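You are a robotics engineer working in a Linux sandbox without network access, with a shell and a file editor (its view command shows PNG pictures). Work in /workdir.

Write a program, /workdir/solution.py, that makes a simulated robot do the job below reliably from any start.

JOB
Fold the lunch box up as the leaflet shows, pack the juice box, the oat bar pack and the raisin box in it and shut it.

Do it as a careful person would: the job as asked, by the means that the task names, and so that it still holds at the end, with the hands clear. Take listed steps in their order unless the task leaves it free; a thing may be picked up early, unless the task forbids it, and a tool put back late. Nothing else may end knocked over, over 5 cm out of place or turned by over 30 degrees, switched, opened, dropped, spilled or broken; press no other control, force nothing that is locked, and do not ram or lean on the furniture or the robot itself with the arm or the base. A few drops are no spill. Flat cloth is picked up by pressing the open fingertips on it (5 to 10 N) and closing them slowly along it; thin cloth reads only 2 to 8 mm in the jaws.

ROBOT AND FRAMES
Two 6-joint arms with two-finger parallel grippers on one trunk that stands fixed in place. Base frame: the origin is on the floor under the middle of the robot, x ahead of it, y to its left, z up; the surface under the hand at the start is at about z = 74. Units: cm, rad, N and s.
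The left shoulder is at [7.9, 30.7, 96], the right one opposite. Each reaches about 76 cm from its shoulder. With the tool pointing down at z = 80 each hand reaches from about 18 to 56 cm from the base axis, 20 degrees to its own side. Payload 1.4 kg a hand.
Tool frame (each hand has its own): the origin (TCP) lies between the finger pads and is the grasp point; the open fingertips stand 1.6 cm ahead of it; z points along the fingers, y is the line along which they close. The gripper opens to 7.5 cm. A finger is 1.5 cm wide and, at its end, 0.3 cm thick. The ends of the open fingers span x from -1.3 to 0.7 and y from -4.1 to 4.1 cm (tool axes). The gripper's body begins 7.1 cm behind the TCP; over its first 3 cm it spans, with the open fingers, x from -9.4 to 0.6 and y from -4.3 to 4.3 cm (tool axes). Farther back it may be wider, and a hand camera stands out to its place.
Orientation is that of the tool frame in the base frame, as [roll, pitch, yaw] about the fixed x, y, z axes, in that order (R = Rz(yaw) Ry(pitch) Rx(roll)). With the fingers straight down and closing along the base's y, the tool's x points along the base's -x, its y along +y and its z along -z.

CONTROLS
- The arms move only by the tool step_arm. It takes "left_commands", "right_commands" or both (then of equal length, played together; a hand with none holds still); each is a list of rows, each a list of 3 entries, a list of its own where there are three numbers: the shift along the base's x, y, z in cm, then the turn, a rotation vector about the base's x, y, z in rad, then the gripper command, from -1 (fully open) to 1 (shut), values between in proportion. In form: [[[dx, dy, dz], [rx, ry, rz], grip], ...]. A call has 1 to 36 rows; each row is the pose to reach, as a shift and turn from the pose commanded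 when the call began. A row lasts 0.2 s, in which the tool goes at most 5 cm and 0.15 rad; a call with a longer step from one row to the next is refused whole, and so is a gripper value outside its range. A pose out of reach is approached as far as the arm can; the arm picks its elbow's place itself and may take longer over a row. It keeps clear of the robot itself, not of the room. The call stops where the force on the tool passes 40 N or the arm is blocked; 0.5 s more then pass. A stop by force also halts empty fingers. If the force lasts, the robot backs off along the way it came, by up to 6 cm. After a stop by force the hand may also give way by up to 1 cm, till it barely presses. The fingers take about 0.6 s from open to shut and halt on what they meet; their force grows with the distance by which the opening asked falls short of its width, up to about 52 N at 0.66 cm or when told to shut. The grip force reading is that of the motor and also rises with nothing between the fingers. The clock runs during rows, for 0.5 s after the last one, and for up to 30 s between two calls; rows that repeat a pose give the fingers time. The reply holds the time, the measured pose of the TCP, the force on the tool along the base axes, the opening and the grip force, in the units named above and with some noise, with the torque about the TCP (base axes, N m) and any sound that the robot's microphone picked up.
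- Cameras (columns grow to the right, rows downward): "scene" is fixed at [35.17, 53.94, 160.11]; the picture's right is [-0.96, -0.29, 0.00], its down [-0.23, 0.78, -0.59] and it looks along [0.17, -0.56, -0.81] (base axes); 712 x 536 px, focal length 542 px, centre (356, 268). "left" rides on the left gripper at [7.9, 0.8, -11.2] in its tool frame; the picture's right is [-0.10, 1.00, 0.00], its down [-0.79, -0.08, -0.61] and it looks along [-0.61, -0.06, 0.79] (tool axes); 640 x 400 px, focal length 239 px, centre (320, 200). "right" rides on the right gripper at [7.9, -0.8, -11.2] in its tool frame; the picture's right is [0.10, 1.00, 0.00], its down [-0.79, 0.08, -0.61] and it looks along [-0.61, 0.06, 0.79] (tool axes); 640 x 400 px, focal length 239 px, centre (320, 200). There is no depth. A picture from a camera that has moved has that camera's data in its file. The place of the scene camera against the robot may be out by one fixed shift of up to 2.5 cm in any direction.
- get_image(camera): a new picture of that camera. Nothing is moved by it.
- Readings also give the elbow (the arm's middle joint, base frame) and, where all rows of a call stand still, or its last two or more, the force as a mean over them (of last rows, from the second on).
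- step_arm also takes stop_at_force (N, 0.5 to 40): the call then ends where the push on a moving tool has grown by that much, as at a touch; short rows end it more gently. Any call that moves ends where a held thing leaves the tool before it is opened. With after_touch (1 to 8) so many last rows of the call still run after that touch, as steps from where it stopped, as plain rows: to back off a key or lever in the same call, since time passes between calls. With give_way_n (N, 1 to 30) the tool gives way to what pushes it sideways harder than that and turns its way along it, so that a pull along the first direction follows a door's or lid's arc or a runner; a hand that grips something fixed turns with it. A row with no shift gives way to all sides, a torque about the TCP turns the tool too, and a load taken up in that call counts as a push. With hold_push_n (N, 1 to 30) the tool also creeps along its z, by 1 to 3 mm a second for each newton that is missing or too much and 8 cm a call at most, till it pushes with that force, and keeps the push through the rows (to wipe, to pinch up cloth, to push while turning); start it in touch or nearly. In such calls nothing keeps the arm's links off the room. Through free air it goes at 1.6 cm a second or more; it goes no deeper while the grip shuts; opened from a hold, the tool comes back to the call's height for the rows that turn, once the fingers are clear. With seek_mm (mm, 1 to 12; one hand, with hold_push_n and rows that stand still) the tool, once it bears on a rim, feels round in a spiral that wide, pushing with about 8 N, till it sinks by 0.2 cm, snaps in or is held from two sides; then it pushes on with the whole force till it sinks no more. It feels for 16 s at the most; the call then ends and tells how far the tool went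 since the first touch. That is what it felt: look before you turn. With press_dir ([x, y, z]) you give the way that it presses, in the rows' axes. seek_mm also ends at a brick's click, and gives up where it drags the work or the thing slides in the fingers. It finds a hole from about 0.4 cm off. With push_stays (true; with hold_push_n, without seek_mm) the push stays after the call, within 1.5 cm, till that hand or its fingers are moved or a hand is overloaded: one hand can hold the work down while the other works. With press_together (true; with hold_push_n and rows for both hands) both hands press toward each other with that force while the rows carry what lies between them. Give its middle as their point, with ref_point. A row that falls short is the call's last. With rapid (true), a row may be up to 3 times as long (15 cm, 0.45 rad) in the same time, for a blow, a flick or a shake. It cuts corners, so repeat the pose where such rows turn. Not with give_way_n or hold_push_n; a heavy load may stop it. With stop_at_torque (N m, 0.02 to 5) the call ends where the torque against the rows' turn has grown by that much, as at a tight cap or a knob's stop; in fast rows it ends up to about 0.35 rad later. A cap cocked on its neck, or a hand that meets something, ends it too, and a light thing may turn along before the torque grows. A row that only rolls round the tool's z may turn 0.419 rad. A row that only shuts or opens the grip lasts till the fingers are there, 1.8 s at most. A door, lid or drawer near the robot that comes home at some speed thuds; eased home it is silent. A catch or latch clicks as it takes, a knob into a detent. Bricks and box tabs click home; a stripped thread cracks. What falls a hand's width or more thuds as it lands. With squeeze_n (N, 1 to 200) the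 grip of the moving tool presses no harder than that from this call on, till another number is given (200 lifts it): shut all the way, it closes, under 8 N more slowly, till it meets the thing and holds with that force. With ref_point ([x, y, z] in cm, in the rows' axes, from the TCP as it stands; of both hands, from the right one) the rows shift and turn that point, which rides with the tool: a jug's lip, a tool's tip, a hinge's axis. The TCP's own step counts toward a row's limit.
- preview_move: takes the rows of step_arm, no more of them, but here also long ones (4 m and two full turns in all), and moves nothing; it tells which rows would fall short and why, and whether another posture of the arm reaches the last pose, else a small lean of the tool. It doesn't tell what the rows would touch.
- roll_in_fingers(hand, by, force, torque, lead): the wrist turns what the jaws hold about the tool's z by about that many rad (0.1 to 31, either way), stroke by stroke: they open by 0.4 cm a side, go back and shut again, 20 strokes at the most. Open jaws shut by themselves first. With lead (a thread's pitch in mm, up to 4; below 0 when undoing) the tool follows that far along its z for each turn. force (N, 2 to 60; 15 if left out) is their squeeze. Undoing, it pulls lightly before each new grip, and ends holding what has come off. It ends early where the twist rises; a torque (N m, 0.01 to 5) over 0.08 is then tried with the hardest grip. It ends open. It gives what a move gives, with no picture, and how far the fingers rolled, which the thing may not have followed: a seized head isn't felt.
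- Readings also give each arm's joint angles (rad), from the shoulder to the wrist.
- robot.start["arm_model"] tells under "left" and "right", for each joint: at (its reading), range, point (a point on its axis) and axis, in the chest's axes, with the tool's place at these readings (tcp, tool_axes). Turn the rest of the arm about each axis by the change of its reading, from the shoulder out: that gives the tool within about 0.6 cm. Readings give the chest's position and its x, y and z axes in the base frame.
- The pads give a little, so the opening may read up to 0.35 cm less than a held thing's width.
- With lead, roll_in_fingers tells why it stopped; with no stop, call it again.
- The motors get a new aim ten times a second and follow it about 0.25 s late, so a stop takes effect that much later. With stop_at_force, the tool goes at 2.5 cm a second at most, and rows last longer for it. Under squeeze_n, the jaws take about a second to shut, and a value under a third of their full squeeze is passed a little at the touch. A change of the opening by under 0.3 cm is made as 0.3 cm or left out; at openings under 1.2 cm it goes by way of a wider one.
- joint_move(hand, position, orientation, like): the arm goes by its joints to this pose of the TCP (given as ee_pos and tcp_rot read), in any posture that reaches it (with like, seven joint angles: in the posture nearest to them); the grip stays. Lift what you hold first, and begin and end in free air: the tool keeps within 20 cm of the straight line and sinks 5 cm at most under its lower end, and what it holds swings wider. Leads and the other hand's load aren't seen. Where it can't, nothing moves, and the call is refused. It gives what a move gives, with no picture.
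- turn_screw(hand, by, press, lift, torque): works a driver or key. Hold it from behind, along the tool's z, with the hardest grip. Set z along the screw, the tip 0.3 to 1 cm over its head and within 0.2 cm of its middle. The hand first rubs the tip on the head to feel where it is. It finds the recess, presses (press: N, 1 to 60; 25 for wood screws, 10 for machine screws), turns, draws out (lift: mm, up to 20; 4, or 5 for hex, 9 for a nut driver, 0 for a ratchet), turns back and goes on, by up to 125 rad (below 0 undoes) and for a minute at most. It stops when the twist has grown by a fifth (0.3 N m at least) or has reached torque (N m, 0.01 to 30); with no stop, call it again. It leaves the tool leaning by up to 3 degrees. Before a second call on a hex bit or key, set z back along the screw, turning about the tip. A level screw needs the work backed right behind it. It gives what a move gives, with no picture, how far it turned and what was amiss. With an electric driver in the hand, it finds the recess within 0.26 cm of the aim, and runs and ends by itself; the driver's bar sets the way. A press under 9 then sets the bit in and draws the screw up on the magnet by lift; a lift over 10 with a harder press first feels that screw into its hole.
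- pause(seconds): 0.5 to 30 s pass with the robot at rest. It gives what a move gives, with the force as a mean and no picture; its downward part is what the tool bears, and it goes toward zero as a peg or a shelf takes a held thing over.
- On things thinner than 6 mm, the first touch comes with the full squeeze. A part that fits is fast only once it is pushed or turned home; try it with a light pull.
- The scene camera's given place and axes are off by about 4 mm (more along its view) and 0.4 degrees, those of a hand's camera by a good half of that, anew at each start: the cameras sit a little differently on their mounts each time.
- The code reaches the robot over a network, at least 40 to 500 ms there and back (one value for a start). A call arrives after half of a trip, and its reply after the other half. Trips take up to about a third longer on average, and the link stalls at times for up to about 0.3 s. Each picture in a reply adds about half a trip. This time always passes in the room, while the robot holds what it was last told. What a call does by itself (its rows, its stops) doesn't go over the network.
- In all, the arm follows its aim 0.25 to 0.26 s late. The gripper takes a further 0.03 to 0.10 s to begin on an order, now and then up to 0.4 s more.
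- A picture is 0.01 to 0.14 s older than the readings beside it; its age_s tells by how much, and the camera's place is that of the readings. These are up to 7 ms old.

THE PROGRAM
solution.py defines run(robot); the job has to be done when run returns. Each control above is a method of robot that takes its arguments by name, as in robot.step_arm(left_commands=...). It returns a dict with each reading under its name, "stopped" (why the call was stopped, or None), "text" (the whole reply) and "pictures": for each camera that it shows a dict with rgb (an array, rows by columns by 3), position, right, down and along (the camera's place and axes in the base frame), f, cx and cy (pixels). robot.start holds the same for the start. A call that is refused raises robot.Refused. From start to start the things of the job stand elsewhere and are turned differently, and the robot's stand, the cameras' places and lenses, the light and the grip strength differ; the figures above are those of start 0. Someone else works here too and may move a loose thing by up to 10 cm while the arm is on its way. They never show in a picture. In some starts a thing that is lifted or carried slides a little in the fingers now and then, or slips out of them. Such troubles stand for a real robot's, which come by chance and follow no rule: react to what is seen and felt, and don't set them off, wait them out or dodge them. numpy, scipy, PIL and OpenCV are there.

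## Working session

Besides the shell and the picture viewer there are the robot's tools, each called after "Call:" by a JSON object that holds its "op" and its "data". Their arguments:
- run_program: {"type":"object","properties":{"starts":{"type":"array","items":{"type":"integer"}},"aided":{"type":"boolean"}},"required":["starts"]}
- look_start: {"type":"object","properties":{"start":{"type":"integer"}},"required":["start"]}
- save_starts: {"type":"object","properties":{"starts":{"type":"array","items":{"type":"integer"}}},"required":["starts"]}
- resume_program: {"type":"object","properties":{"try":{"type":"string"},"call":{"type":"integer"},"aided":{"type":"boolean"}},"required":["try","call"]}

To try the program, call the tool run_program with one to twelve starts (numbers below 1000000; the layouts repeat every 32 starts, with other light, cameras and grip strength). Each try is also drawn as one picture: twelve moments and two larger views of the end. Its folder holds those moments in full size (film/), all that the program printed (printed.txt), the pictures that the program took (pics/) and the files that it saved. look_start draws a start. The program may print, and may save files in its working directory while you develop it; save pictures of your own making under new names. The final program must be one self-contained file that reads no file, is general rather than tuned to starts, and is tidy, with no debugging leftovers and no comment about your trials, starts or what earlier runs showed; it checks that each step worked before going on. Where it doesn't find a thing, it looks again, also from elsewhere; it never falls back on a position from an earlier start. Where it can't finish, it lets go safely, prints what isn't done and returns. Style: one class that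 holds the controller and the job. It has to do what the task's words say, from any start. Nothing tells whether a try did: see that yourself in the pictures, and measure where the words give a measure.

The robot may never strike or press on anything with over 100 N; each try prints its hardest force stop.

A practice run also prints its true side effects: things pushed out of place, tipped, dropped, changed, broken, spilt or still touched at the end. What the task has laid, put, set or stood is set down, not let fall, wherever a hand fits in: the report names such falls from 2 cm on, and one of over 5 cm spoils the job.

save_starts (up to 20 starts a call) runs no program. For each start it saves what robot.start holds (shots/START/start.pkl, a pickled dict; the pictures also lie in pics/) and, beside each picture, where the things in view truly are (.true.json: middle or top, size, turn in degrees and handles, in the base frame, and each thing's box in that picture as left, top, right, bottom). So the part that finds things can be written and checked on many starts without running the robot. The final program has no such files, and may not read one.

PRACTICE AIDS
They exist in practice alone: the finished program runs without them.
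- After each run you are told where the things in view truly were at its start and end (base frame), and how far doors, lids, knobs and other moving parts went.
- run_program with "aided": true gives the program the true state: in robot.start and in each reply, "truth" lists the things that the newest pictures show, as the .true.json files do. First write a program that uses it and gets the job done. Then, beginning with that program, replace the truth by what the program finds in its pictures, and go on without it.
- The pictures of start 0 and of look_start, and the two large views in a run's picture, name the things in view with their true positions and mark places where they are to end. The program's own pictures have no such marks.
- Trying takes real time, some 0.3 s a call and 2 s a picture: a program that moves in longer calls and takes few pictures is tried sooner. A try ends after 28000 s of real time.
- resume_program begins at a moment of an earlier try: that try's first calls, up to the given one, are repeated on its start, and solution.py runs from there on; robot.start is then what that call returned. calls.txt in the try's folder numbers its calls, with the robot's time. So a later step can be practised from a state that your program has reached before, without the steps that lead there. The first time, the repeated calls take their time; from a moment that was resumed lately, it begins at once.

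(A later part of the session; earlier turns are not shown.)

```bash
cd /workdir; wc -l src/*.py; cat src/e_fold.py
```

```text
   398 src/a_geom.py
   220 src/b_vis.py
   403 src/c_core.py
    95 src/d_job.py
   590 src/e_fold.py
   188 src/f_pack.py
    70 src/g_steps.py
     4 src/y_run.py
   112 src/z_dev.py
  2080 total
    # ------------------------------------------------------------ holding and sliding the card

    def approach(self, aims, height=7):
        """Bring each hand over its aim and make sure that the box is still where it was."""
        self.move({hand: self.route(hand, raised(aim, height), height + 2) for hand, aim in aims.items()}, rest=2)
        before = self.at(0, MIDDLE)
        self.see(*aims)
        if np.linalg.norm(self.at(0, MIDDLE) - before) > 1.5:
            raise Failed("the box is not where it was")

    def press(self, aims, push):
        """Lower each hand's shut fingers on its aim and push; less hard, if the arm counts as blocked."""
        self.move({hand: [raised(aim, 1.5)] for hand, aim in aims.items()}, speed=2.5)
        self.move({hand: [aim] for hand, aim in aims.items()}, speed=1)
        for share in (1, 0.8, 0.6):
            with suppress(Failed):
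                return self.move({hand: [aim._replace(push=share * push)] for hand, aim in aims.items()}, speed=2)
        raise Failed("the card could not be pressed down")

    def room_for(self, hand, aim, other, folds):
        """How far a hand stays from what the other arm claims, the table, and the card at each of the `folds`."""
        balls = self.balls(hand, aim)
        from_tip = np.linalg.norm(balls[:, :3] - self.in_box_frame(aim.tip), axis=1)
        swaying = balls + np.outer(0.08 * from_tip, (0, 0, 0, 1))
        over_table = (swaying[:, 2] - swaying[:, 3])[from_tip > 3].min()
        true, told = map(gap_between, self.claimed(hand, [aim]), other)
        return min(true, told + 1, min(gap_to_card(swaying, angles) for angles in folds) + 3, over_table + 3.5)

    def best_hold(self, hand, spots, push, work, folds):
        """The aim pressing on one of `spots` that keeps clearest of the other hand at the aims `work`, and its room."""
        other, aims = self.claimed(OTHER[hand], work + [self.parked(OTHER[hand])]), []
        on_table = [tip for tip in (self.at(*spot, 0.2) for spot in spots) if tip[0] > self.edge + 3]
        for tip, facing, towards, lean in product(on_table, range(-90, 91, 30), (-30, 0, 30, 60), (12, 24, 34, 39)):
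            outward = bearing(tip - shoulder(hand))
            axes = tool_axes(outward - SIGN[hand] * facing, outward - SIGN[hand] * towards, lean)
            aims.append(Aim(tip, axes, 0.0, self.at(*push) - self.at(0, 0)))

        def merit(option):
            aim, room = option
            repeats = sum(np.abs(aim.axes - tried.axes).max() < 0.25 for tried in self.holds_tried)
            return min(room, 4.5) - 2 * aim.axes[2, 2] - repeats

        options = ((aim, self.room_for(hand, aim, other, folds)) for aim in aims if self.can_reach(hand, aim))
        return max(options, key=merit, default=(None, 0))

    def hold_down(self, hand, best, room):
        """Press the card to the table for the other hand's work."""
        if room < 1:
            raise Failed("there is no room to hold the card down")
        self.park(OTHER[hand])
        self.approach({hand: best._replace(push=NO_PUSH)})
        self.holds_tried.append(best)
        self.press({hand: best._replace(push=NO_PUSH)}, best.push)

    def release(self, hand):
        self.park(OTHER[hand])
        self.let_go([hand])
        self.park(hand)

    def let_go(self, hands, height=9):
        aims = {hand: self.aim[hand]._replace(push=NO_PUSH) for hand in hands}
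        paths = {hand: [aim, raised(aim, TABLE + height - aim.tip[2])] for hand, aim in aims.items()}
        self.move(paths, speed=2, rest=2)

    def sliding_track(self, hand, tips):
        """Aims for a fingertip along `tips`, as far as the hand can follow them."""
        tracks = []
        for facing in (0, -45, -90):
            tracks.append([])
            for tip in tips:
                outward, leans = bearing(tip - shoulder(hand)), (15, 10, 5, 0, 20, 25, 30, 35)
                aims = (Aim(tip, tool_axes(facing * SIGN[hand], outward, lean)) for lean in leans)
                aim = next((aim for aim in aims if self.can_reach(hand, aim)), None)
                if aim is None or tip[0] < self.edge + 2.5 or np.linalg.norm((tip - shoulder(hand))[:2]) < 24:
                    break
                tracks[-1].append(aim)
        return max(tracks, key=len)

    def plan_slide(self, shift, spin, apart):
        """Paths for a fingertip on each of two far-apart panels that shift and turn the card, clear of the leaflet."""
        middle, outline, tracks = self.at(0, MIDDLE), self.outline(), {hand: [] for hand in HANDS}

        def carried(points, part):
            return middle + part * shift + (points - middle) @ turn(2, np.radians(part * spin)).T

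        parts = np.linspace(0, 1, 13)
        backs = [part and max(0, 0.5 - self.room_behind(carried(outline, part))) for part in parts]
        for panel, axes in zip(PANELS, panel_frames(self.angles)[0]):
            spot = self.at(*panel.outline.mean(0), 0.2)
            tips = [carried(spot, part) - (back, 0, 0) for part, back in zip(parts, backs)]
            for hand in HANDS if np.ptp(panel.outline, axis=0).min() > 3 and axes[2, 2] > 0.99 else ():
                tracks[hand].append([(aim, self.balls(hand, aim)) for aim in self.sliding_track(hand, tips)])

        def merit(pair):
            fits = [
                np.linalg.norm(a.tip - b.tip) > apart and a.tip[1] > b.tip[1] + 8 and gap_between(p, q) > 2.5
                for (a, p), (b, q) in zip(*pair)
            ]
            steps = (fits + [False]).index(False)
            if not steps or min(gap_to_card(track[0][1], self.angles) for track in pair) < 1:
                return 0, 0
            return steps, np.linalg.norm(pair[0][0][0].tip - pair[1][0][0].tip)

        pair = max(product(tracks["left"], tracks["right"]), key=merit)
        return {hand: [aim for aim, _ in track[: merit(pair)[0]]] for hand, track in zip(HANDS, pair)}

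    def slide(self, shift, spin):
        """Shift and turn the card under two fingertips, as far as the hands can."""
        plans = (self.plan_slide(shift, np.clip(spin, -most, most), apart) for apart in (22, 16) for most in (60, 0))
        paths = next((paths for paths in plans if len(paths["left"]) > 1), None)
        if not paths:
            raise Failed("the card cannot be slid from where it lies")
        starts = {hand: path[0] for hand, path in paths.items()}
        self.park(*HANDS)
        self.approach(starts)
        self.press(starts, -SLIDE_PRESS * UP)
        before = np.array([self.where(hand)[0] for hand in HANDS])
        self.drag(paths)
        after = np.array([self.where(hand)[0] for hand in HANDS])
        turned = wrap(bearing(after[0] - after[1]) - bearing(before[0] - before[1]))
        self.state[BOX[:2]] = (after.mean(0) + turn(2, np.radians(turned)) @ (self.at(0, 0) - before.mean(0)))[:2]
        self.state[BOX[2]] = wrap(self.state[BOX[2]] + turned)
        self.loosen(1.5, 3 + 0.1 * abs(turned))
        self.let_go(HANDS, 12)
        if not any([self.look(hand) for hand in HANDS]):
            raise Failed("the box was lost from sight")

    def drag(self, paths):
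        """Draw pressing fingertips along their paths."""
        pulls = {}
        for hand, path in paths.items():
            ways = np.diff([aim.tip for aim in path], axis=0)
            pulls[hand] = [
                aim._replace(push=SLIDE_PRESS * (0.45 * way / (np.linalg.norm(way) + 0.03) - UP))
                for aim, way in zip(path[1:], ways)
            ]
        self.move(pulls, speed=1.5, rest=1)

    def wall_grip(self, opening):
        """An aim with the right hand astride the finished front wall."""
        return self.pose("right", (-2, -6.47, 3.4), 0, 0, 0, opening)

    def take_wall(self):
        self.travel("right", raised(self.wall_grip(4), 6), rest=2)
        self.see("right")
        astride = self.wall_grip(4)
        self.move({"right": [raised(astride, 4), astride, self.wall_grip(0)]}, speed=1.5, rest=5, squeeze_n=20)
        if self.reading["right_gripper_width"] < 0.1:
            raise Failed("the front wall is not in the jaws")

    def leave_wall(self):
        self.move({"right": [self.wall_grip(3), raised(self.wall_grip(3), 7)]}, speed=1.5, rest=2, squeeze_n=200)
        self.see("right")

    def draw_box(self, place):
        """Draw the box to `place` by its front wall."""
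        self.take_wall()
        self.state[BOX] = place
        self.loosen(0.5, 2)
        self.move({"right": [self.wall_grip(0)]}, speed=1, rest=3)
        self.leave_wall()

    def off_brink(self, place, spot):
        """How far inward `spot` (box frame) lies of where a finger beside it would catch on the table's edge."""
        return place[0] + turn(2, np.radians(place[2]))[0] @ spot - self.edge - 0.65

    def room_to_work(self, place, catch, finger):
        """The place nearest to `place` that the table's edge, the leaflet and the right arm's reach allow."""
        x, yaw = max(place[0], self.edge + place[3]), place[2]
        points = np.vstack([folded_samples(self.angles)[0], finger]) @ turn(2, np.radians(yaw)).T
        inside = self.off_brink((x, 0, yaw), catch)
        if abs(inside) < 2.5:
            has_room = self.room_behind(points + (x + 2.5 - inside, place[1], 0)) > 0.5
            outward = (inside > 0 or self.edge < NEAREST_BRINK) and has_room
            x += (2.5 if outward else -2.5) - inside
        y = min(place[1], shoulder("right")[1] + np.sqrt(HOLDING_REACH**2 - (x - shoulder("right")[0]) ** 2))
        options = []
        for aside, spin in ((0, 0), (5, 0), (4, 6)):
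            back = min(0, self.room_behind(points @ turn(2, np.radians(spin)).T + (x, y + aside, 0)) - 0.5)
            options.append((back - (aside + spin) / 5, (x + back, y + aside, yaw + spin)))
        return max(options)[1]

    def bring(self, place, catch=(0, 0, 0), finger=(0, 0, 0), slack=1):
        """Lay the box near `place`, so that a hand that reaches out to `finger` can catch the edge at `catch`."""
        x, y, yaw = place = self.room_to_work(place, catch, finger)
        clear = min(1.5, abs(self.off_brink(place, catch)) - 1)
        slack *= 0.4 if self.retries > 1 else 1
        for _ in range(12):
            spin = wrap(yaw - self.state[BOX[2]])
            near = (np.abs([*(self.state[BOX[:2]] - (x, y)), spin]) / slack < (1.4, 2.5, 5)).all()
            if near and abs(self.off_brink(self.state[BOX], catch)) > clear:
                return
            slack = max(slack, 1)
            if self.latched:
                self.draw_box(place)
            else:
                self.slide((x, y, TABLE) + MIDDLE * heading(yaw + 90) - self.at(0, MIDDLE), spin)
        raise Failed("the box could not be laid in place")

    # ------------------------------------------------------------ sides, wings and flap

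    @staticmethod
    def swing(panel, along, radius, angle, drop=0.0):
        """The spot (box frame) `angle` degrees round a hinge that lies on the table."""
        _, hinge, outward, _ = PANELS[panel]
        c, s = np.cos(np.radians(angle)), np.sin(np.radians(angle))
        return (*(hinge + along * np.abs(outward[::-1]) + radius * c * outward), radius * s - drop)

    def edge_aim(self, hand, panel, along, posture, radius, angle=0, inward=0.0, down=0.0):
        """An aim for the open hand's outer finger, with its pad on a panel's edge."""
        outward = np.append(PANELS[panel].outward, 0)
        push = -inward * (np.cos(np.radians(angle)) * outward + np.sin(np.radians(angle)) * UP) - down * UP
        lean = np.interp(angle, (38, 60), (0, posture[2]))
        box, opening = turn(2, np.radians(self.state[BOX[2]])), OPEN - lean / 5.5
        axes = leaning(bearing(-outward), UNDERCUT) @ tool_axes(*posture[:2], lean)
        offset = np.sign(axes[:, 1] @ outward) * opening / 2 * ACROSS
        tip = self.at(*self.swing(panel, along, radius, angle, 0.1))
        return self.within_reach(hand, Aim(tip, box @ axes, opening, box @ push, offset))

    def stroke(self, hand, aim, length, force, arc, speed):
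        """Press the pad on a panel's edge, raise it along `arc` and take it off; tells whether the edge kept on it."""
        self.move({hand: [raised(aim(length + 1), 1)]})
        try:
            landed, touching = aim(length + 1, 0, 0, EDGE_PRESS), aim(length - 0.3, 0, 0, EDGE_PRESS)
            self.move({hand: [landed, touching, aim(length - 0.3, 0, force, EDGE_PRESS)]}, speed=0.6)
        except Failed:  # the fingertip sticks to the table
            self.move({hand: [aim(length - 0.3, 0, force, EDGE_PRESS / 3)]}, speed=0.6)
        self.move({hand: [aim(length - 0.3, *step) for step in [(0, force, 0)] + arc]}, speed=speed)
        overshoot = (self.where(hand, self.aim[hand].offset)[0] - self.aim[hand].tip) @ (aim(0).tip - aim(1).tip)
        self.move({hand: [aim(length - 0.3, arc[-1][0]), raised(aim(length + 1.5, 20), 1)]}, speed=1.5)
        return overshoot < 0

    def see_which(self, hand, panels, *stances):
        """Measure creases that may be near any of these stances."""
        cameras = hand, OTHER[hand], "scene"
        if not any(self.decide({camera: self.picture(camera)}, panels, stances) for camera in cameras):
            raise Failed("the box was lost from sight")

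    def see_if_lifted(self, hand, panel, count=2):
        panels, stances = STANCES[panel]
        self.see_which(hand, panels, *stances[:count])

    def catch_edge(self, fold):
        """Lift a flat panel by the friction of a pad on its edge; the gap so made gives a second stroke its hold."""
        aim = partial(self.edge_aim, "left", fold.panel, fold.catch_at, fold.posture)
        self.travel("left", raised(aim(fold.length + 1), 5), rest=2)
        self.see("left")
        for force in (7.5, 8.5, 7, 9.5, 8):
            self.stroke("left", aim, fold.length, force, [(angle, force, 0) for angle in (12, 24, 36)], 0.25)
            arc = [(angle, force - max(0, angle - 30) / 8, -min(angle / 10, 2)) for angle in (12, 24, 36, 48, 60)]
            self.stroke("left", aim, fold.length, force, arc, 0.4)
            self.move({"left": [raised(aim(fold.length + 1), 6)]}, rest=2)
            self.loosen(0.4, 1)
            self.see_if_lifted("left", fold.panel)
            if self.angles[fold.panel] > 15:
                return
        raise Failed("a panel's edge could not be lifted")

    def carry_aim(self, fold, radius, angle, drop=0.0, force=0.0):
        """An aim for the shut fingers, with their side against a panel."""
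        outward, a = np.append(PANELS[fold.panel].outward, 0), np.radians(angle)
        behind_panel = 0.35 * max(0, np.sin(a + np.pi / 4)) * outward
        spot = self.swing(fold.panel, fold.carry_at, radius, angle, drop) + behind_panel
        return self.pose("left", spot, *fold.posture, push=force * (np.cos(a) * UP - np.sin(a) * outward))
< truncated lines 276-323 >
...tands` at this or another angle."""
        ear = EAR[s, t]
        axes = turn(2, np.radians(self.state[BOX[2]])) @ panel_frames(self.folded(ear, angle)[0])[0][ear]
        x, z = axes @ (0, s * t, 0), axes @ (-s, 0, 0)
        turns, shifts = panel_frames(self.folded(ear, angle if stands is None else stands)[0])
        spot = turns[ear] @ (s * 12.7, t * (10.6 + 0.4 * s), 0) + shifts[ear]
        return self.within_reach("left", Aim(self.at(*spot), np.c_[x, np.cross(z, x), z], opening))

    def first_twist(self, s, t):
        """The least angle from which the left hand can turn an ear."""
        for angle in max(8, self.angles[EAR[s, t]]) + np.arange(0, 25, 6):
            with suppress(Failed):
                self.ear_aim(s, t, angle - 4, stands=self.angles[EAR[s, t]] - 4)
                return angle
        raise Failed("the left hand cannot reach an ear")

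    def fold_ear(self, s, t):
        """Turn an ear in with the left hand while the right holds the card down."""
        self.bring(FOR_SIDES)
        work = [self.ear_aim(s, t, angle, 2) for angle in (self.first_twist(s, t), 50, 100, 160)]
        spots = list(product((-5, 0, 5), (-10, -17)))
        hold = self.best_hold("right", spots, (0, 0, -14), work + [raised(work[0], 5)], [self.angles])
        self.hold_down("right", *hold)
        self.twist_ear(s, t, 162 + 4 * t, 2)
        if self.angles[EAR[s, t]] < 80:
            self.twist_ear(s, t, 170, 15)
        self.release("right")
        if self.angles[EAR[s, t]] < 74:
            raise Failed("an ear does not stay in")

    def twist_ear(self, s, t, farthest, wait):
        """Grip an ear and twist it so far round its hinge that it springs back to a right angle."""
        ear, aim = EAR[s, t], partial(self.ear_aim, s, t)
        start = self.first_twist(s, t)
        self.travel("left", raised(aim(start, 4.5), 5), rest=2)
        self.see("left")
        astride = aim(start, 4.5, self.angles[ear])
        self.move({"left": [raised(astride, 3), astride, aim(start)]}, speed=1.5, rest=2)
        self.move({"left": [aim(angle) for angle in np.linspace(start, farthest, 12)]}, speed=1)
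        self.wait(wait)
        easing = [aim(angle) for angle in np.linspace(farthest, 90, 6)]
        self.move({"left": easing + [aim(90, 2.5), raised(aim(90, 2.5), 6)]}, speed=1.5, rest=2)
        self.cov[CREASES[SIDE[s]], CREASES[SIDE[s]]] += 2**2
        self.loosen(0.2, 1)
        self.see_which("left", [ear], 88, self.angles[ear])

    # ------------------------------------------------------------ the front wall

    def wall_aim(self, v, w, opening=0.0, inward=0.0, up=0.0):
        """An aim for the right hand's leading finger behind the inner wall."""
        aim = self.pose("right", (-6, v, w), 0, 90, 45, opening, np.array([0, inward, up]))
        return aim._replace(offset=opening / 2 * ACROSS)

    def front_angles(self, front, roll):
        angles = self.angles.copy()
        angles[[FRONT, RIM, INNER]] = front, roll / 4, 3 * roll / 4
        return angles

    def roll_aim(self, front, roll, outer, force):
        """An aim for the right hand with one finger on the inner wall and the other at `outer` (v, w)."""
        turns, shifts = panel_frames(self.front_angles(front, roll))
        inner = turns[INNER] @ (-6, -17.6, -0.1) + shifts[INNER]
        span = inner[1:] - outer
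        lean = np.degrees(np.arctan2(span[1], span[0]))
        aim = self.pose("right", inner, 0, 90, lean, np.linalg.norm(span), force * turns[INNER][:, 2])
        return aim._replace(offset=aim.opening / 2 * ACROSS)

    def insist(self, hand, aims, most):
        """Go through `aims`, pushing harder, with up to `most` N, wherever the tip trails."""
        extra = NO_PUSH
        for aim in aims:
            for _ in range(4):
                push = aim.push + extra
                push = push * min(1, most / np.linalg.norm(push))
                self.move({hand: [aim._replace(push=push)]}, speed=0.8)
                miss = aim.tip - self.where(hand, aim.offset)[0]
                extra = push - aim.push + 1.2 * miss
                if np.linalg.norm(miss) < 0.5 or np.linalg.norm(aim.push + extra) > most + 1:
                    break

    def plan_front(self):
        raising = [self.edge_aim("right", INNER, 0, (0, 0, 0), 6, 52, 11), self.wall_aim(-6.5, 7.8, 6, 1.5)]
        work = raising + [self.roll_aim(*step) for step in ROLL[:3]]
        sweep = [self.front_angles(90, roll) for roll in (30, 60, 90)]
        return self.best_hold("left", list(product((-3, -1, 1), (1.5, 2.5))), (0, -3, -20), work, sweep)

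    @property
    def latched(self):
        return "click" in self.sounds

    def fold_front(self):
        """Raise the front wall, roll the inner wall over the ears and press its tabs home."""
        if self.latched:
            return
        if self.angles[FRONT] > 75 and self.angles[RIM] + self.angles[INNER] > 150:
            self.park("left")
            self.travel("right", raised(self.seat_aim(2, 6), 9), rest=2)
            self.move({"right": [raised(self.seat_aim(2, 6), 2)]}, speed=1.5)
        else:
            self.roll_front()
        self.seat_tabs()

    def roll_front(self):
        self.bring(FOR_FRONT, slack=3 if self.angles[FRONT] > 20 else 1)
        self.hold_down("left", *self.plan_front())
        if self.angles[[FRONT, RIM, INNER]] @ (2, 1, 1) < 16:
            self.catch_front()
        self.raise_front()
        self.insist("right", [self.roll_aim(*step) for step in ROLL[:3]], 8)
        self.let_go(["left"], 14)
        self.park("left")
        self.insist("right", [self.roll_aim(*step) for step in ROLL[3:]], 6)

    def catch_front(self):
        """Lift the inner wall's edge in ever longer strokes: each leaves a gap that gives the next a better hold."""
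        stroke = partial(self.stroke, "right", aim := partial(self.edge_aim, "right", INNER, 0, (0, 0, 0)), 6.13)
        self.travel("right", raised(aim(7.1), 5), rest=2)
        self.see("right")
        for force in (7, 6, 8, 7, 9):
            stroke(5, [(10, 5, 0), (20, 5.5, 0)], 0.25)
            stroke(force - 1.5, [(12, force - 1.5, 0), (26, force - 1, 0), (40, force, 0), (55, force, 0)], 0.25)
            stages = 15, 30, 45, 60, 78
            arc = [(angle, force - 1 - max(0, angle - 45) / 12, -min(angle / 30, 1.5)) for angle in stages]
            held = stroke(force - 1, arc, 0.4)
            if held:
                break
        self.move({"right": [raised(aim(7.8), 6), raised(aim(14), 7)]}, speed=2, rest=2)
        self.loosen(0.4, 1)
        self.see_if_lifted("right", FRONT)
        if not held or self.angles[[FRONT, RIM, INNER]] @ (2, 1, 1) < 8:
            raise Failed("the front wall's edge could not be lifted")

    def raise_front(self):
        """Get a finger under the inner wall's edge and push it up till the front wall stands at the ears."""
        turns, shifts = panel_frames(self.angles)
        _, v, w = turns[INNER] @ (0, -19.52, 0) + shifts[INNER]
        v, w = min(v, -15.5), np.clip(w - 1.6, 0.1, 3)
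        outside = self.wall_aim(v - 1.5, w)
        self.move({"right": self.route("right", outside, 6) + [self.wall_aim(v + 0.8, w, 0, 0.7)]}, speed=2)
        self.expect(CREASES[[FRONT, RIM, INNER]], (40, 15, 50), (15, 10, 25))
        steps = (-15.5, 4.5, 0, 0.8, 1.2), (-13, 6.3, 3, 1.2, 1.2), (-10.5, 7.4, 6, 1.5, 0.7), (-6.5, 7.8, 6, 1.5, 0)
        self.move({"right": [self.wall_aim(*step) for step in steps]}, speed=0.8)

    def seat_aim(self, tilt, opening=0.0, force=0.0):
        """An aim with the right hand astride the rolled wall: low when upright, its palm on the rim at 22 degrees."""
        aim = self.pose("right", (-6, -6.4, 0.8 + tilt / 15), 0, 180, tilt, opening, -force * UP)
        palm = np.array([-8, 0, -8.0])
        return aim._replace(tip=aim.tip + aim.axes @ palm, offset=palm)

    def seat_tabs(self):
        """Pinch the walls hard to drag the tabs over their slots, then lightly, and press the rim till they click."""
        for force in (23, 28, 32):
            self.move({"right": [self.seat_aim(2, 3.2)]}, speed=1, rest=2, squeeze_n=200)
            self.move({"right": [self.seat_aim(2)]}, rest=6)
            self.move({"right": [self.seat_aim(2)]}, rest=3, squeeze_n=3)
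            self.move({"right": [self.seat_aim(22), self.seat_aim(22, 0, force)]}, speed=0.7, rest=4)
            self.move({"right": [self.seat_aim(22)]}, speed=1.5)
            if self.latched:
                break
        self.move({"right": [self.seat_aim(22, 3), raised(self.seat_aim(22, 3), 9)]}, speed=1.5, rest=2, squeeze_n=200)
        self.loosen(0.6, 1.5)
        if not self.latched:
            raise Failed("the inner wall's tabs did not click")
        self.expect(CREASES[LATCHED], 90, 1)
        self.see("right")

    # ------------------------------------------------------------ the back wall and the lid

    def lid_frame(self, back, lid, flap=0.0):
        angles = self.angles.copy()
        angles[[BACK, LID, FLAP]] = back, lid, flap
        return panel_frames(angles)

    @property
    def lid_angle(self):
        """The lid's angle from flat on the table (0) to shut (180)."""
        return self.angles[BACK] + self.angles[LID]

    def wing_grip(self, back, lid, opening, force=0.0):
        """An aim with the left hand astride the near wing; it turns with the lid and pushes towards the box."""
        turns, shifts = self.lid_frame(back, lid)
        spot = turns[WING[-1]] @ (-11.2, 20.3, 0) + shifts[WING[-1]]
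        lean = np.interp(back + lid, (0, 50), (-45, -6))
        return self.pose("left", spot, -90, 90, lean, opening, -force * turns[BACK][:, 1])

    def lid_aim(self, back, lid, radius, force=0.0):
        """An aim for the left fingertips on the outside of the lid, `radius` from its hinge."""
        turns, shifts = self.lid_frame(back, lid)
        spot = turns[LID] @ (-1, 12.91 + radius, -0.3) + shifts[LID]
        return self.pose("left", spot, 0, -90, np.interp(back + lid, (60, 150), (55, 20)), 0, force * turns[LID][:, 2])

    def lift_lid(self):
        """Lift the lid by a wing, so that it stays far enough off the table for a finger."""
        start = self.angles[[BACK, LID]]
        astride = partial(self.wing_grip, *start)
        self.travel("left", raised(astride(4), 6), rest=2)
        self.see("left")
        self.move({"left": [raised(astride(4), 4), astride(4), astride(0)]}, speed=1.5, rest=8, squeeze_n=5)
        lifting = [self.wing_grip(*step, 0, 1.5) for step in np.linspace(start, (52, 8), 7)[1:]]
        self.move({"left": lifting}, speed=1, rest=10)
        free = self.wing_grip(18, 2, 3)
        leaving = [self.wing_grip(32, 4, 0), free._replace(opening=0), free, raised(free, 8)]
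        self.move({"left": leaving}, speed=1.5, squeeze_n=200)
        self.expect(CREASES[[BACK, LID]], (16, 0), (8, 8))
        self.travel("left", self.lookout("left", self.at(-2, 18), 17), 17, rest=3)
        self.see_if_lifted("left", BACK, 3)
        if self.lid_angle < 8:
            raise Failed("the lid could not be lifted")

    def raise_back(self):
        """Holding the box by its front wall, stand the back wall up."""
        self.bring(FOR_LID)
        self.park("left")
        self.take_wall()
        self.move({"right": [self.wall_grip(0)._replace(push=-4 * UP)]})
        if self.lid_angle < 8:
            self.lift_lid()
        back, lid = max(3, self.angles[BACK] - 6), self.angles[LID]
        outside = self.lid_aim(back, lid, 15)
        self.move({"left": [raised(outside, 12), outside, self.lid_aim(back, lid, 11.5)]}, speed=2)
        raising = [self.lid_aim(b, b / 6, np.interp(b, (45, 90), (11.5, 5)), 1.5) for b in (30, 45, 60, 75, 90)]
        self.move({"left": raising}, speed=1)
        self.wait(15)
        easing = [self.lid_aim(b, 10, 6) for b in (75, 60, 45, 33)]
        self.move({"left": easing + [self.lid_aim(33, 5, 15), raised(self.lid_aim(33, 5, 16), 6)]}, speed=1.5)
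        self.expect(CREASES[[BACK, LID]], (42, 4), (9, 4))
        self.leave_wall()
        self.park(*HANDS)
        if not self.inspect(BACK) or self.lid_angle < 25:
            raise Failed("the back wall did not come up")

    def brace_aim(self, v, w=4.5):
        return self.pose("right", (-2, v, w), 0, 90, 45)

    def flap_aim(self, lid, flap, force=0.0):
        """An aim for the right fingertips on the outside of the flap, with the back wall upright."""
        turns, shifts = self.lid_frame(90, lid, flap)
        spot = turns[FLAP] @ (-1, np.interp(lid, (64, 75), (29, 28.4)), -0.25) + shifts[FLAP]
        return self.pose("right", spot, 0, 90, 45, 0, force * turns[FLAP][:, 2])

    def tuck_flap(self):
        """Swing the lid down while the right hand steers its flap in behind the front wall."""
        back, lid, flap = self.angles[[BACK, LID, FLAP]]
        outside = self.lid_aim(back - 12, lid, 16)
        way_round = self.route("left", outside, outside.tip[2] + 5 - TABLE)
        self.move({"left": way_round + [self.lid_aim(back - 10, lid, 9)]}, speed=2.5)
        self.expect(CREASES[[BACK, LID]], (55, 30), (15, 25))
        swinging = (60, 10, 8), (75, 15, 7), (90, 20, 6), (90, 35, 6), (90, 48, 6)
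        self.move({"left": [self.lid_aim(*step, 1.5) for step in swinging]}, speed=1)
        self.move({"right": [self.brace_aim(-12, 5), self.brace_aim(-12, 15), self.flap_aim(48, flap - 25)]}, speed=2)
        steps = (48, flap), (48, 85), (50, 100), (54, 112), (64, 112), (75, 108)
        on_lid = [self.lid_aim(90, lid, 6, 1.5) for lid, _ in steps]
        self.move({"left": on_lid, "right": [self.flap_aim(*step, 2) for step in steps]}, speed=0.5, rest=2)
        self.move({"right": [self.flap_aim(75, 60), self.brace_aim(-9), self.brace_aim(-7.2)]}, speed=1.5)

    def shut_lid(self):
        """Shut the lid with the left hand while the right one backs the front wall."""
        if self.lid_angle < 25:
            self.raise_back()
        self.bring(FOR_LID)
        self.park("left")
        self.travel("right", self.brace_aim(-10, 12), 12, rest=2)
        self.see("right")
        self.move({"right": [self.brace_aim(-9), self.brace_aim(-7.1)]}, speed=1.5)
        if self.lid_angle < 155:
            self.tuck_flap()
        else:
            self.travel("left", self.lid_aim(90, 60, 8), 14)
        pressing = [self.lid_aim(90, 80, 8, 2), self.lid_aim(90, 90, 10, 3), self.lid_aim(90, 90, 10, 7)]
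        self.move({"left": pressing}, speed=0.7)
        self.wait(15)
        if self.where("left")[0][2] < self.aim["left"].tip[2] - 1.5:
            raise Failed("the lid is not under the fingers")
        self.move({"right": [self.brace_aim(-10), self.brace_aim(-11, 14)]}, speed=2)
        self.let_go(["left"], 14)
        self.park(*HANDS)
        self.loosen(0.5, 1.5)
        if not self.inspect(BACK) or self.lid_angle < 174:
            raise Failed("the lid does not stay shut")
```

```bash
cd /workdir; cat src/c_core.py
```

```text
# ---------------------------------------------------------------- the filter's state

SPREADS = []


def add_state(*spreads):
    SPREADS.extend(spreads)
    return np.arange(len(SPREADS) - len(spreads), len(SPREADS))


BOX = add_state(2.0, 2.0, 4.0)  # x, y and the turn in degrees
CREASES = add_state(*[0.3] * len(PANELS))  # degrees
OFFSETS = {h: add_state(*np.radians([0.5, 0.7, 0.7, 3.5, 1.5, 2.5])) for h in HANDS}  # true joints less their readings
SHIFT = {h: add_state(0.4, 0.3, 0.6) for h in HANDS}
LOCAL = {h: add_state(0.007, 0.007, 0.007, 0.15, 0.15, 0.15) for h in HANDS}  # what holds only near one posture
MOUNT = {h: add_state(0.004, 0.004, 0.004, 0.2, 0.2, 0.2) for h in HANDS}  # a camera's turn and shift
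MOUNT["scene"] = add_state(0.006, 0.006, 0.006, 1.2, 1.2, 1.2)
SPREADS = np.array(SPREADS)

TRIES = 7


class Failed(Exception):
    """A step could not be done."""


class GaveUp(Exception):
    """A step failed again and again."""


class LunchBoxJob:
    carrying = None
    sounds = ""
    trunk_margin = 0.0
    retries = 0

    def __init__(self, robot):
        self.robot = robot
        self.reading = robot.start
        self.troubles = Failed, robot.Refused, ValueError
        self.state, self.cov = np.zeros(len(SPREADS)), np.diag(SPREADS**2)
        self.aim, self.sent, self.joints, self.lag, self.camera_in_tool, self.pictured_at = {}, {}, {}, {}, {}, {}
        self.bare, self.packs, self.laid_in, self.holds_tried = np.zeros(MAP.shape[:2], bool), {}, set(), []
        self.gains = {camera: white_balance(picture["rgb"]) for camera, picture in robot.start["pictures"].items()}
        for hand in HANDS:
            self.take_over(hand, OPEN)
            place, axes = self.sent[hand]
            view = self.view_of(robot.start["pictures"][hand])
            self.camera_in_tool[hand] = (view.eye - place) @ axes, axes.T @ view.axes
            self.pictured_at[hand] = self.joints[hand]

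    # ------------------------------------------------------------ moving

    def true_pose(self, hand, joints, state):
        place, axes = forward(hand, joints + state[OFFSETS[hand]])
        return place + self.hand_shift(hand, state), matrix_of(state[LOCAL[hand][:3]]) @ axes

    @staticmethod
    def hand_shift(hand, state):
        """A wrist offset barely moves the TCP with the arm straight ahead, hence the term in x."""
        return state[SHIFT[hand]] + state[LOCAL[hand][3:]] + (27 * state[OFFSETS[hand][3]], 0, -0.45)

    def joints_for(self, hand, aim):
        place = tcp_of(aim) - self.hand_shift(hand, self.state)
        joints, spare = inverse(hand, place, matrix_of(-self.state[LOCAL[hand][:3]]) @ aim.axes)
        return joints - self.state[OFFSETS[hand]], spare

    def can_reach(self, hand, aim):
        joints, spare = self.joints_for(hand, aim)
        in_range = (joints > JOINT_LOW + 0.04).all() and (joints < JOINT_HIGH - 0.04).all()
        if spare < 1.0 or not in_range:
            return False
        postures = joints, joints + give(hand, joints, aim)
        return all(trunk_room(hand, *forward(hand, q)) > self.trunk_margin for q in postures)

    def read_pose(self, hand):
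        axes = Rotation.from_euler("xyz", self.reading[hand + "_tcp_rot"]).as_matrix()
        return np.array(self.reading[hand + "_ee_pos"]), axes

    def where(self, hand, offset=0.0):
        """Where the tip truly is, and the tool's axes."""
        place, axes = self.true_pose(hand, inverse(hand, *self.read_pose(hand))[0], self.state)
        return fingertip(place, axes, offset), axes

    def take_over(self, hand, opening):
        """Go on from where the hand has come to rest."""
        self.sent[hand] = self.read_pose(hand)
        self.joints[hand], self.lag[hand] = inverse(hand, *self.sent[hand])[0], np.zeros(6)
        self.aim[hand] = Aim(*self.where(hand), opening)

    def check_command(self, hand):
        """A stop may leave the robot's command off the one reckoned here; in free air the readings show by how much."""
        if np.linalg.norm(self.where(hand, self.aim[hand].offset)[0] - self.aim[hand].tip) > 0.4:
            self.sent[hand] = forward(hand, inverse(hand, *self.read_pose(hand))[0] + self.lag[hand])

    def between(self, hand, start, end, count):
        """Aims on the straight line to `end`; the tool turns as the joints would turn it."""
        a, b = (inverse(hand, tcp_of(aim), aim.axes)[0] for aim in (start, end))
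        aims = []
        for part in np.arange(1, count) / count:
            mixed = Aim(*(p + (q - p) * part for p, q in zip(start, end)))
            aims.append(mixed._replace(axes=forward(hand, a + (b - a) * part)[1]))
        return aims + [end]

    def rows_needed(self, hand, start, end, speed):
        axes = [start.axes] + [aim.axes for aim in self.between(hand, start, end, 4)]
        swing = 4 * max(np.linalg.norm(rotvec_of(b @ a.T)) for a, b in zip(axes, axes[1:]))
        needs = (
            np.linalg.norm(tcp_of(end) - tcp_of(start)) / speed,
            swing / 0.12,
            abs(end.opening - start.opening) / 2.5,
            np.linalg.norm(end.push - start.push) / (3 * min(speed, 2)),
        )
        return max(1, int(np.ceil(max(needs))))

    def command_for(self, hand, aim):
        """The pose to send: past the aim by the joints' friction, and by their give under the wanted push."""
        joints = self.joints_for(hand, aim)[0]
        self.lag[hand] = np.clip(self.lag[hand] + joints - self.joints[hand], -FRICTION_LAG, FRICTION_LAG)
        self.joints[hand] = joints
        return forward(hand, np.clip(joints + give(hand, joints, aim) + self.lag[hand], JOINT_LOW, JOINT_HIGH))

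    def claimed(self, hand, aims):
        """The spheres of an arm at these aims: where it truly is, and where it is told to be."""
        true, told = [], []
        for aim in aims:
            joints = self.joints_for(hand, aim)[0]
            place, axes = forward(hand, joints + give(hand, joints, aim))
            true.append(spheres(hand, aim))
            told.append(spheres(hand, Aim(fingertip(place, axes), axes, aim.opening)))
        return np.vstack(true), np.vstack(told)

    def move(self, paths, speed=3.5, rest=0, **options):
        """Take each hand through its list of aims, the hands in step, at `speed` cm a row."""
        aims = {hand: [self.aim[hand]] for hand in paths}
        for k in range(max(map(len, paths.values()))):
            ends = {hand: self.eased(hand, path[min(k, len(path) - 1)]) for hand, path in paths.items()}
            count = max(self.rows_needed(hand, aims[hand][-1], end, speed) for hand, end in ends.items())
            for hand, end in ends.items():
                aims[hand] += self.between(hand, aims[hand][-1], end, count)
        rows = [dict(zip(aims, row)) for row in zip(*aims.values())][1:]
        stretched = any(self.joints_for(hand, aim)[1] < 4 and not aim.push.any() for hand, aim in rows[-1].items())
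        if len(rows) > 8 and stretched:
            rest += SETTLING_ROWS
        with_rest = rows + rows[-1:] * rest
        rows = [{hand: (*self.command_for(hand, aim), aim) for hand, aim in row.items()} for row in with_rest]
        while rows:
            rows = self.short_steps(rows)
            rows = rows[self.send(rows[:36], options) :]

    def short_steps(self, rows):
        """The rows of poses, with more put in where a step is longer than the robot allows or lands on the table."""
        result, last = [], {hand: (*self.sent[hand], self.aim[hand]) for hand in HANDS}
        for row in rows:
            steps = {h: (row[h][0] - last[h][0], rotvec_of(row[h][1] @ last[h][1].T)) for h in row}
            needs = [max(np.linalg.norm(shift) / 4.9, np.linalg.norm(spin) / 0.148) for shift, spin in steps.values()]
            needs += [
                (last[h][2].tip[2] - aim.tip[2]) / LANDING_STEP
                for h, (*_, aim) in row.items()
                if aim.tip[2] < TABLE + 1.6
            ]
            count = int(max(needs)) + 1
            for part in np.arange(1, count + 1) / count:
                poses = {
                    h: (last[h][0] + part * shift, matrix_of(part * spin) @ last[h][1], row[h][2])
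                    for h, (shift, spin) in steps.items()
                }
                result.append(poses)
            last = row
        return result

    def send(self, rows, options):
        """Play the rows and tell how many were done. Card that springs out of the fingers is no reason to stop."""
        calls = {}
        for hand in rows[0]:
            origin, origin_axes = self.sent[hand]
            calls[hand + "_commands"] = [
                [(place - origin).tolist(), rotvec_of(axes @ origin_axes.T).tolist(), float(1 - 2 * aim.opening / OPEN)]
                for place, axes, aim in (row[hand] for row in rows)
            ]
        self.reading = self.robot.step_arm(**calls, **options)
        self.sounds += self.reading.get("heard", "")
        stopped = self.reading["stopped"]
        trouble = stopped or next((f"{key}: {self.reading[key]}" for key in self.reading if "out of reach" in key), "")
        self.trunk_margin += 0.8 * ("robot's body" in self.reading["text"])
        row = re.search(r"row (\d+)", stopped or "")
        done = min(len(rows), int(row.group(1))) if row else len(rows)
        for hand, (place, axes, aim) in rows[done - 1].items():
            self.sent[hand], self.aim[hand] = (place, axes), aim
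        idle = {hand: [aim] for hand, aim in self.aim.items() if hand not in rows[0] and aim.push.any()}
        for hand in HANDS if stopped else rows[0] if trouble else ():
            self.take_over(hand, self.aim[hand].opening)
        if stopped and idle:  # a stop also ends the other hand's push
            self.move(idle, speed=2)
        if "left the tool" in trouble and self.carrying:
            self.carrying = None
            raise Failed("it slipped out of the fingers")
        if trouble and "left the tool" not in trouble:
            raise Failed(trouble)
        return done

    def wait(self, seconds):
        for part in np.diff(np.r_[np.arange(0, seconds, 30), seconds]):
            self.reading = self.robot.pause(seconds=float(max(part, 0.5)))

    def route(self, hand, end, height):
        """The aims that take a hand up to `height` above the table, across and down to `end`."""
        start = self.aim[hand]._replace(push=NO_PUSH)
        over = [
            aim._replace(tip=np.append(aim.tip[:2], max(aim.tip[2], TABLE + height)), push=NO_PUSH)
            for aim in (start, end)
        ]
        return [start, *over, end]

    # ------------------------------------------------------------ the box's frame

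    @property
    def angles(self):
        return self.state[CREASES]

    def at(self, u, v, w=0.0):
        x, y, yaw = self.state[BOX]
        return turn(2, np.radians(yaw)) @ (u, v, w) + (x, y, TABLE)

    def in_box_frame(self, point):
        return (point - self.at(0, 0)) @ turn(2, np.radians(self.state[BOX[2]]))

    def outline(self):
        return folded_samples(self.angles)[0] @ turn(2, np.radians(self.state[BOX[2]])).T + self.at(0, 0)

    def balls(self, hand, aim):
        balls = spheres(hand, aim)
        return np.c_[self.in_box_frame(balls[:, :3]), balls[:, 3]]

    def pose(self, hand, spot, facing, towards=0.0, lean=0.0, opening=0.0, push=NO_PUSH):
        """An aim given in the box's frame."""
        yaw = self.state[BOX[2]]
        axes = tool_axes(facing + yaw, towards + yaw, lean)
        return self.within_reach(hand, Aim(self.at(*spot), axes, opening, turn(2, np.radians(yaw)) @ push))

    def within_reach(self, hand, aim):
        """The aim, with the fingers leaning as far as the arm needs to get there: outward, or off the trunk."""
        for lean, towards in product(range(0, 70, 2), (bearing(aim.tip - shoulder(hand)), 180)):
            leant = aim._replace(axes=leaning(towards, lean) @ aim.axes)
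            if self.can_reach(hand, leant):
                return leant
        raise Failed(f"the {hand} hand cannot reach {aim.tip.round(1)}")

    def eased(self, hand, aim):
        """The aim, leaning outward if the arm would otherwise be stretched straight."""
        with suppress(Failed):
            if self.joints_for(hand, aim)[1] < 0.6:
                return self.within_reach(hand, aim)
        return aim

    def travel(self, hand, end, height=9, **options):
        """Bring a hand to `end` by the way that keeps clearest of the other arm and the card."""
        other, routes = self.balls(OTHER[hand], self.aim[OTHER[hand]]), []
        for rise, aside in product((0, -4, 4, 9), (0, 8)):
            start, up, over, _ = self.route(hand, end, height + rise)
            routes.append([start, up, over._replace(tip=over.tip + (0, aside * SIGN[hand], 0)), end])

        def room(route):
            aims = [aim for a, b in zip(route[1:], route[2:]) for aim in self.between(hand, a, b, 8)]
            if not all(self.can_reach(hand, aim) for aim in aims):
                return -np.inf
            balls = np.vstack([self.balls(hand, aim) for aim in aims])
            return min(gap_between(balls, other), gap_to_card(balls, self.angles) + 2.5, 3.5)

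        self.move({hand: max(routes, key=room)}, **options)

    # ------------------------------------------------------------ looking

    @staticmethod
    def view_of(picture):
        axes = np.array([picture["right"], picture["down"], picture["along"]], float).T
        u, _, vt = np.linalg.svd(axes)
        centre = np.array([picture["cx"], picture["cy"]]) - 0.5
        return View(picture["rgb"], np.array(picture["position"], float), u @ vt, picture["f"], centre)

    def picture(self, camera):
        """A new picture, with its camera where the readings put it."""
        view = self.view_of(self.robot.get_image(camera=camera)["pictures"][camera])
        view = view._replace(rgb=view.rgb * self.gains[camera])
        if camera in HANDS:
            joints = self.joints_behind(camera, view)
            kept = np.exp(-np.linalg.norm(joints - self.pictured_at[camera]) / 0.7)
            self.pictured_at[camera], local = joints, LOCAL[camera]
            self.state[local] *= kept
            self.cov[local] *= kept
            self.cov[:, local] *= kept
            self.cov[local, local] += (1 - kept**2) * SPREADS[local] ** 2
        return view

    def joints_behind(self, hand, view):
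        eye, axes = self.camera_in_tool[hand]
        tool = view.axes @ axes.T
        return inverse(hand, view.eye - tool @ eye, tool)[0]

    def corrected(self, camera, view, state):
        """The view with its camera where it truly is."""
        mount = state[MOUNT[camera]]
        if camera == "scene":
            return view._replace(eye=view.eye + mount[3:], axes=matrix_of(mount[:3]) @ view.axes)
        eye, axes = self.camera_in_tool[camera]
        place, tool = self.true_pose(camera, self.joints_behind(camera, view), state)
        return view._replace(eye=place + tool @ (eye + mount[3:]), axes=tool @ matrix_of(mount[:3]) @ axes)

    def seen_from_box(self, camera, view, state):
        view, box = self.corrected(camera, view, state), turn(2, np.radians(state[BOX[2]]))
        return view._replace(eye=(view.eye - (*state[BOX[:2]], TABLE)) @ box, axes=box.T @ view.axes)

    def absorb(self, slope, change, information):
        """Update the filter from the fitted `change` of quantities that depend on the state by `slope`."""
        cov = slope @ self.cov @ slope.T
        gain = self.cov @ slope.T @ np.linalg.inv(cov)
        self.state += gain @ change
        self.cov -= gain @ (cov - np.linalg.inv(np.linalg.inv(cov) + information)) @ gain.T
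        self.cov = (self.cov + self.cov.T) / 2

    def expect(self, index, value, spread):
        """Forget what is known of some entries of the state in favour of a guess."""
        self.state[index] = value
        self.cov[index], self.cov[:, index] = 0, 0
        self.cov[index, index] = np.square(spread)

    def loosen(self, shift, spin):
        """The box may have slid by about `shift` cm and `spin` degrees."""
        self.cov[BOX, BOX] += np.square([shift, shift, spin])

    def fit_view(self, camera, view):
        """The fit of the box to a picture, and how its unknowns depend on the state."""
        seen = self.seen_from_box(camera, view, self.state)

        def unknowns(state):
            other = self.seen_from_box(camera, view, state)
            return np.r_[rotvec_of(other.axes @ seen.axes.T), other.eye, state[CREASES]]

        slope = jacobian(unknowns, self.state)
        grippers = np.vstack([self.balls(hand, self.aim[hand])[:-10] for hand in HANDS])
        return fit_box(seen, self.angles, slope @ self.cov @ slope.T, grippers), slope

    def measure(self, camera, view):
        """Update the filter from a picture and return the fit, if any. If the box has moved, search for it nearby."""
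        fit, slope = self.fit_view(camera, view)
        if fit.match < 0.75:
            state, cov = self.state.copy(), self.cov.copy()
            grid = [state[i] + np.arange(-span, span + 1, step) for i, span, step in zip(BOX, (14, 14, 44), (2, 2, 4))]
            self.expect(BOX, search_box(self.corrected(camera, view, state), self.angles, *grid), (1.5, 1.5, 3.5))
            anew = self.fit_view(camera, view)
            if anew[0].match > max(fit.match + 0.1, 0.65):
                fit, slope = anew
            else:
                self.state, self.cov = state, cov
        if fit.match < 0.6:
            return None
        self.absorb(slope, fit.change, fit.information)
        return fit

    def decide(self, views, panels, stances):
        """Measure from the cameras' `views`, with the creases of `panels` near the stance that fits them best.

        On a near tie the flatter stance wins: work is rather done again than left undone.
        """
        state, cov, outcomes = self.state, self.cov, []
        for stance in stances:
            self.state, self.cov = state.copy(), cov.copy()
            self.expect(CREASES[panels], stance, np.clip(np.abs(stance) / 2.2, 2, 11))
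            fits = list(filter(None, (self.measure(camera, view) for camera, view in views.items())))
            if fits:
                outcomes.append((sum(fit.support for fit in fits) - np.max(stance) / 14, self.state, self.cov))
        _, self.state, self.cov = max(outcomes, key=lambda outcome: outcome[0], default=(0, state, cov))
        return bool(outcomes)

    def look(self, camera):
        return self.measure(camera, self.picture(camera))

    def see(self, *cameras):
        """Look at the box with the first of these cameras that makes it out, or else with any other."""
        if not any(self.look(camera) for camera in dict.fromkeys((*cameras, *HANDS, "scene"))):
            raise Failed("the box was lost from sight")

    def find_fingertips(self, hand, views):
        """Calibrate a hand camera's mount on the tips of the open fingers, dark in all of `views`."""
        brightest = np.max([view.rgb.mean(2) for view in views], 0)
        eye, axes = self.camera_in_tool[hand]

        def tips(state):
            mount = state[MOUNT[hand]]
            view = views[0]._replace(eye=eye + mount[3:], axes=matrix_of(mount[:3]) @ axes)
            return project(view, np.array([[0.53, -3.97, 1.6], [0.53, 3.97, 1.6]])).ravel()

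        found = []
        for column, row in np.rint(tips(self.state)).astype(int).reshape(2, 2):
            window = brightest[row - 16 : row + 24, column - 16 : column + 17]
            dark = window < (np.percentile(window, 5) + np.median(window)) / 2
            top = np.argmax(dark.sum(1) >= 2)
            found += [column - 16 + np.nonzero(dark[top : top + 4])[1].mean(), row - 16 + top]
        miss, slope = found - tips(self.state), jacobian(tips, self.state)
        if np.abs(miss).max() < 15:
            cov = slope @ self.cov @ slope.T
            self.absorb(slope, cov @ np.linalg.solve(cov + 0.5 * np.eye(4), miss), 2 * np.eye(4))
```

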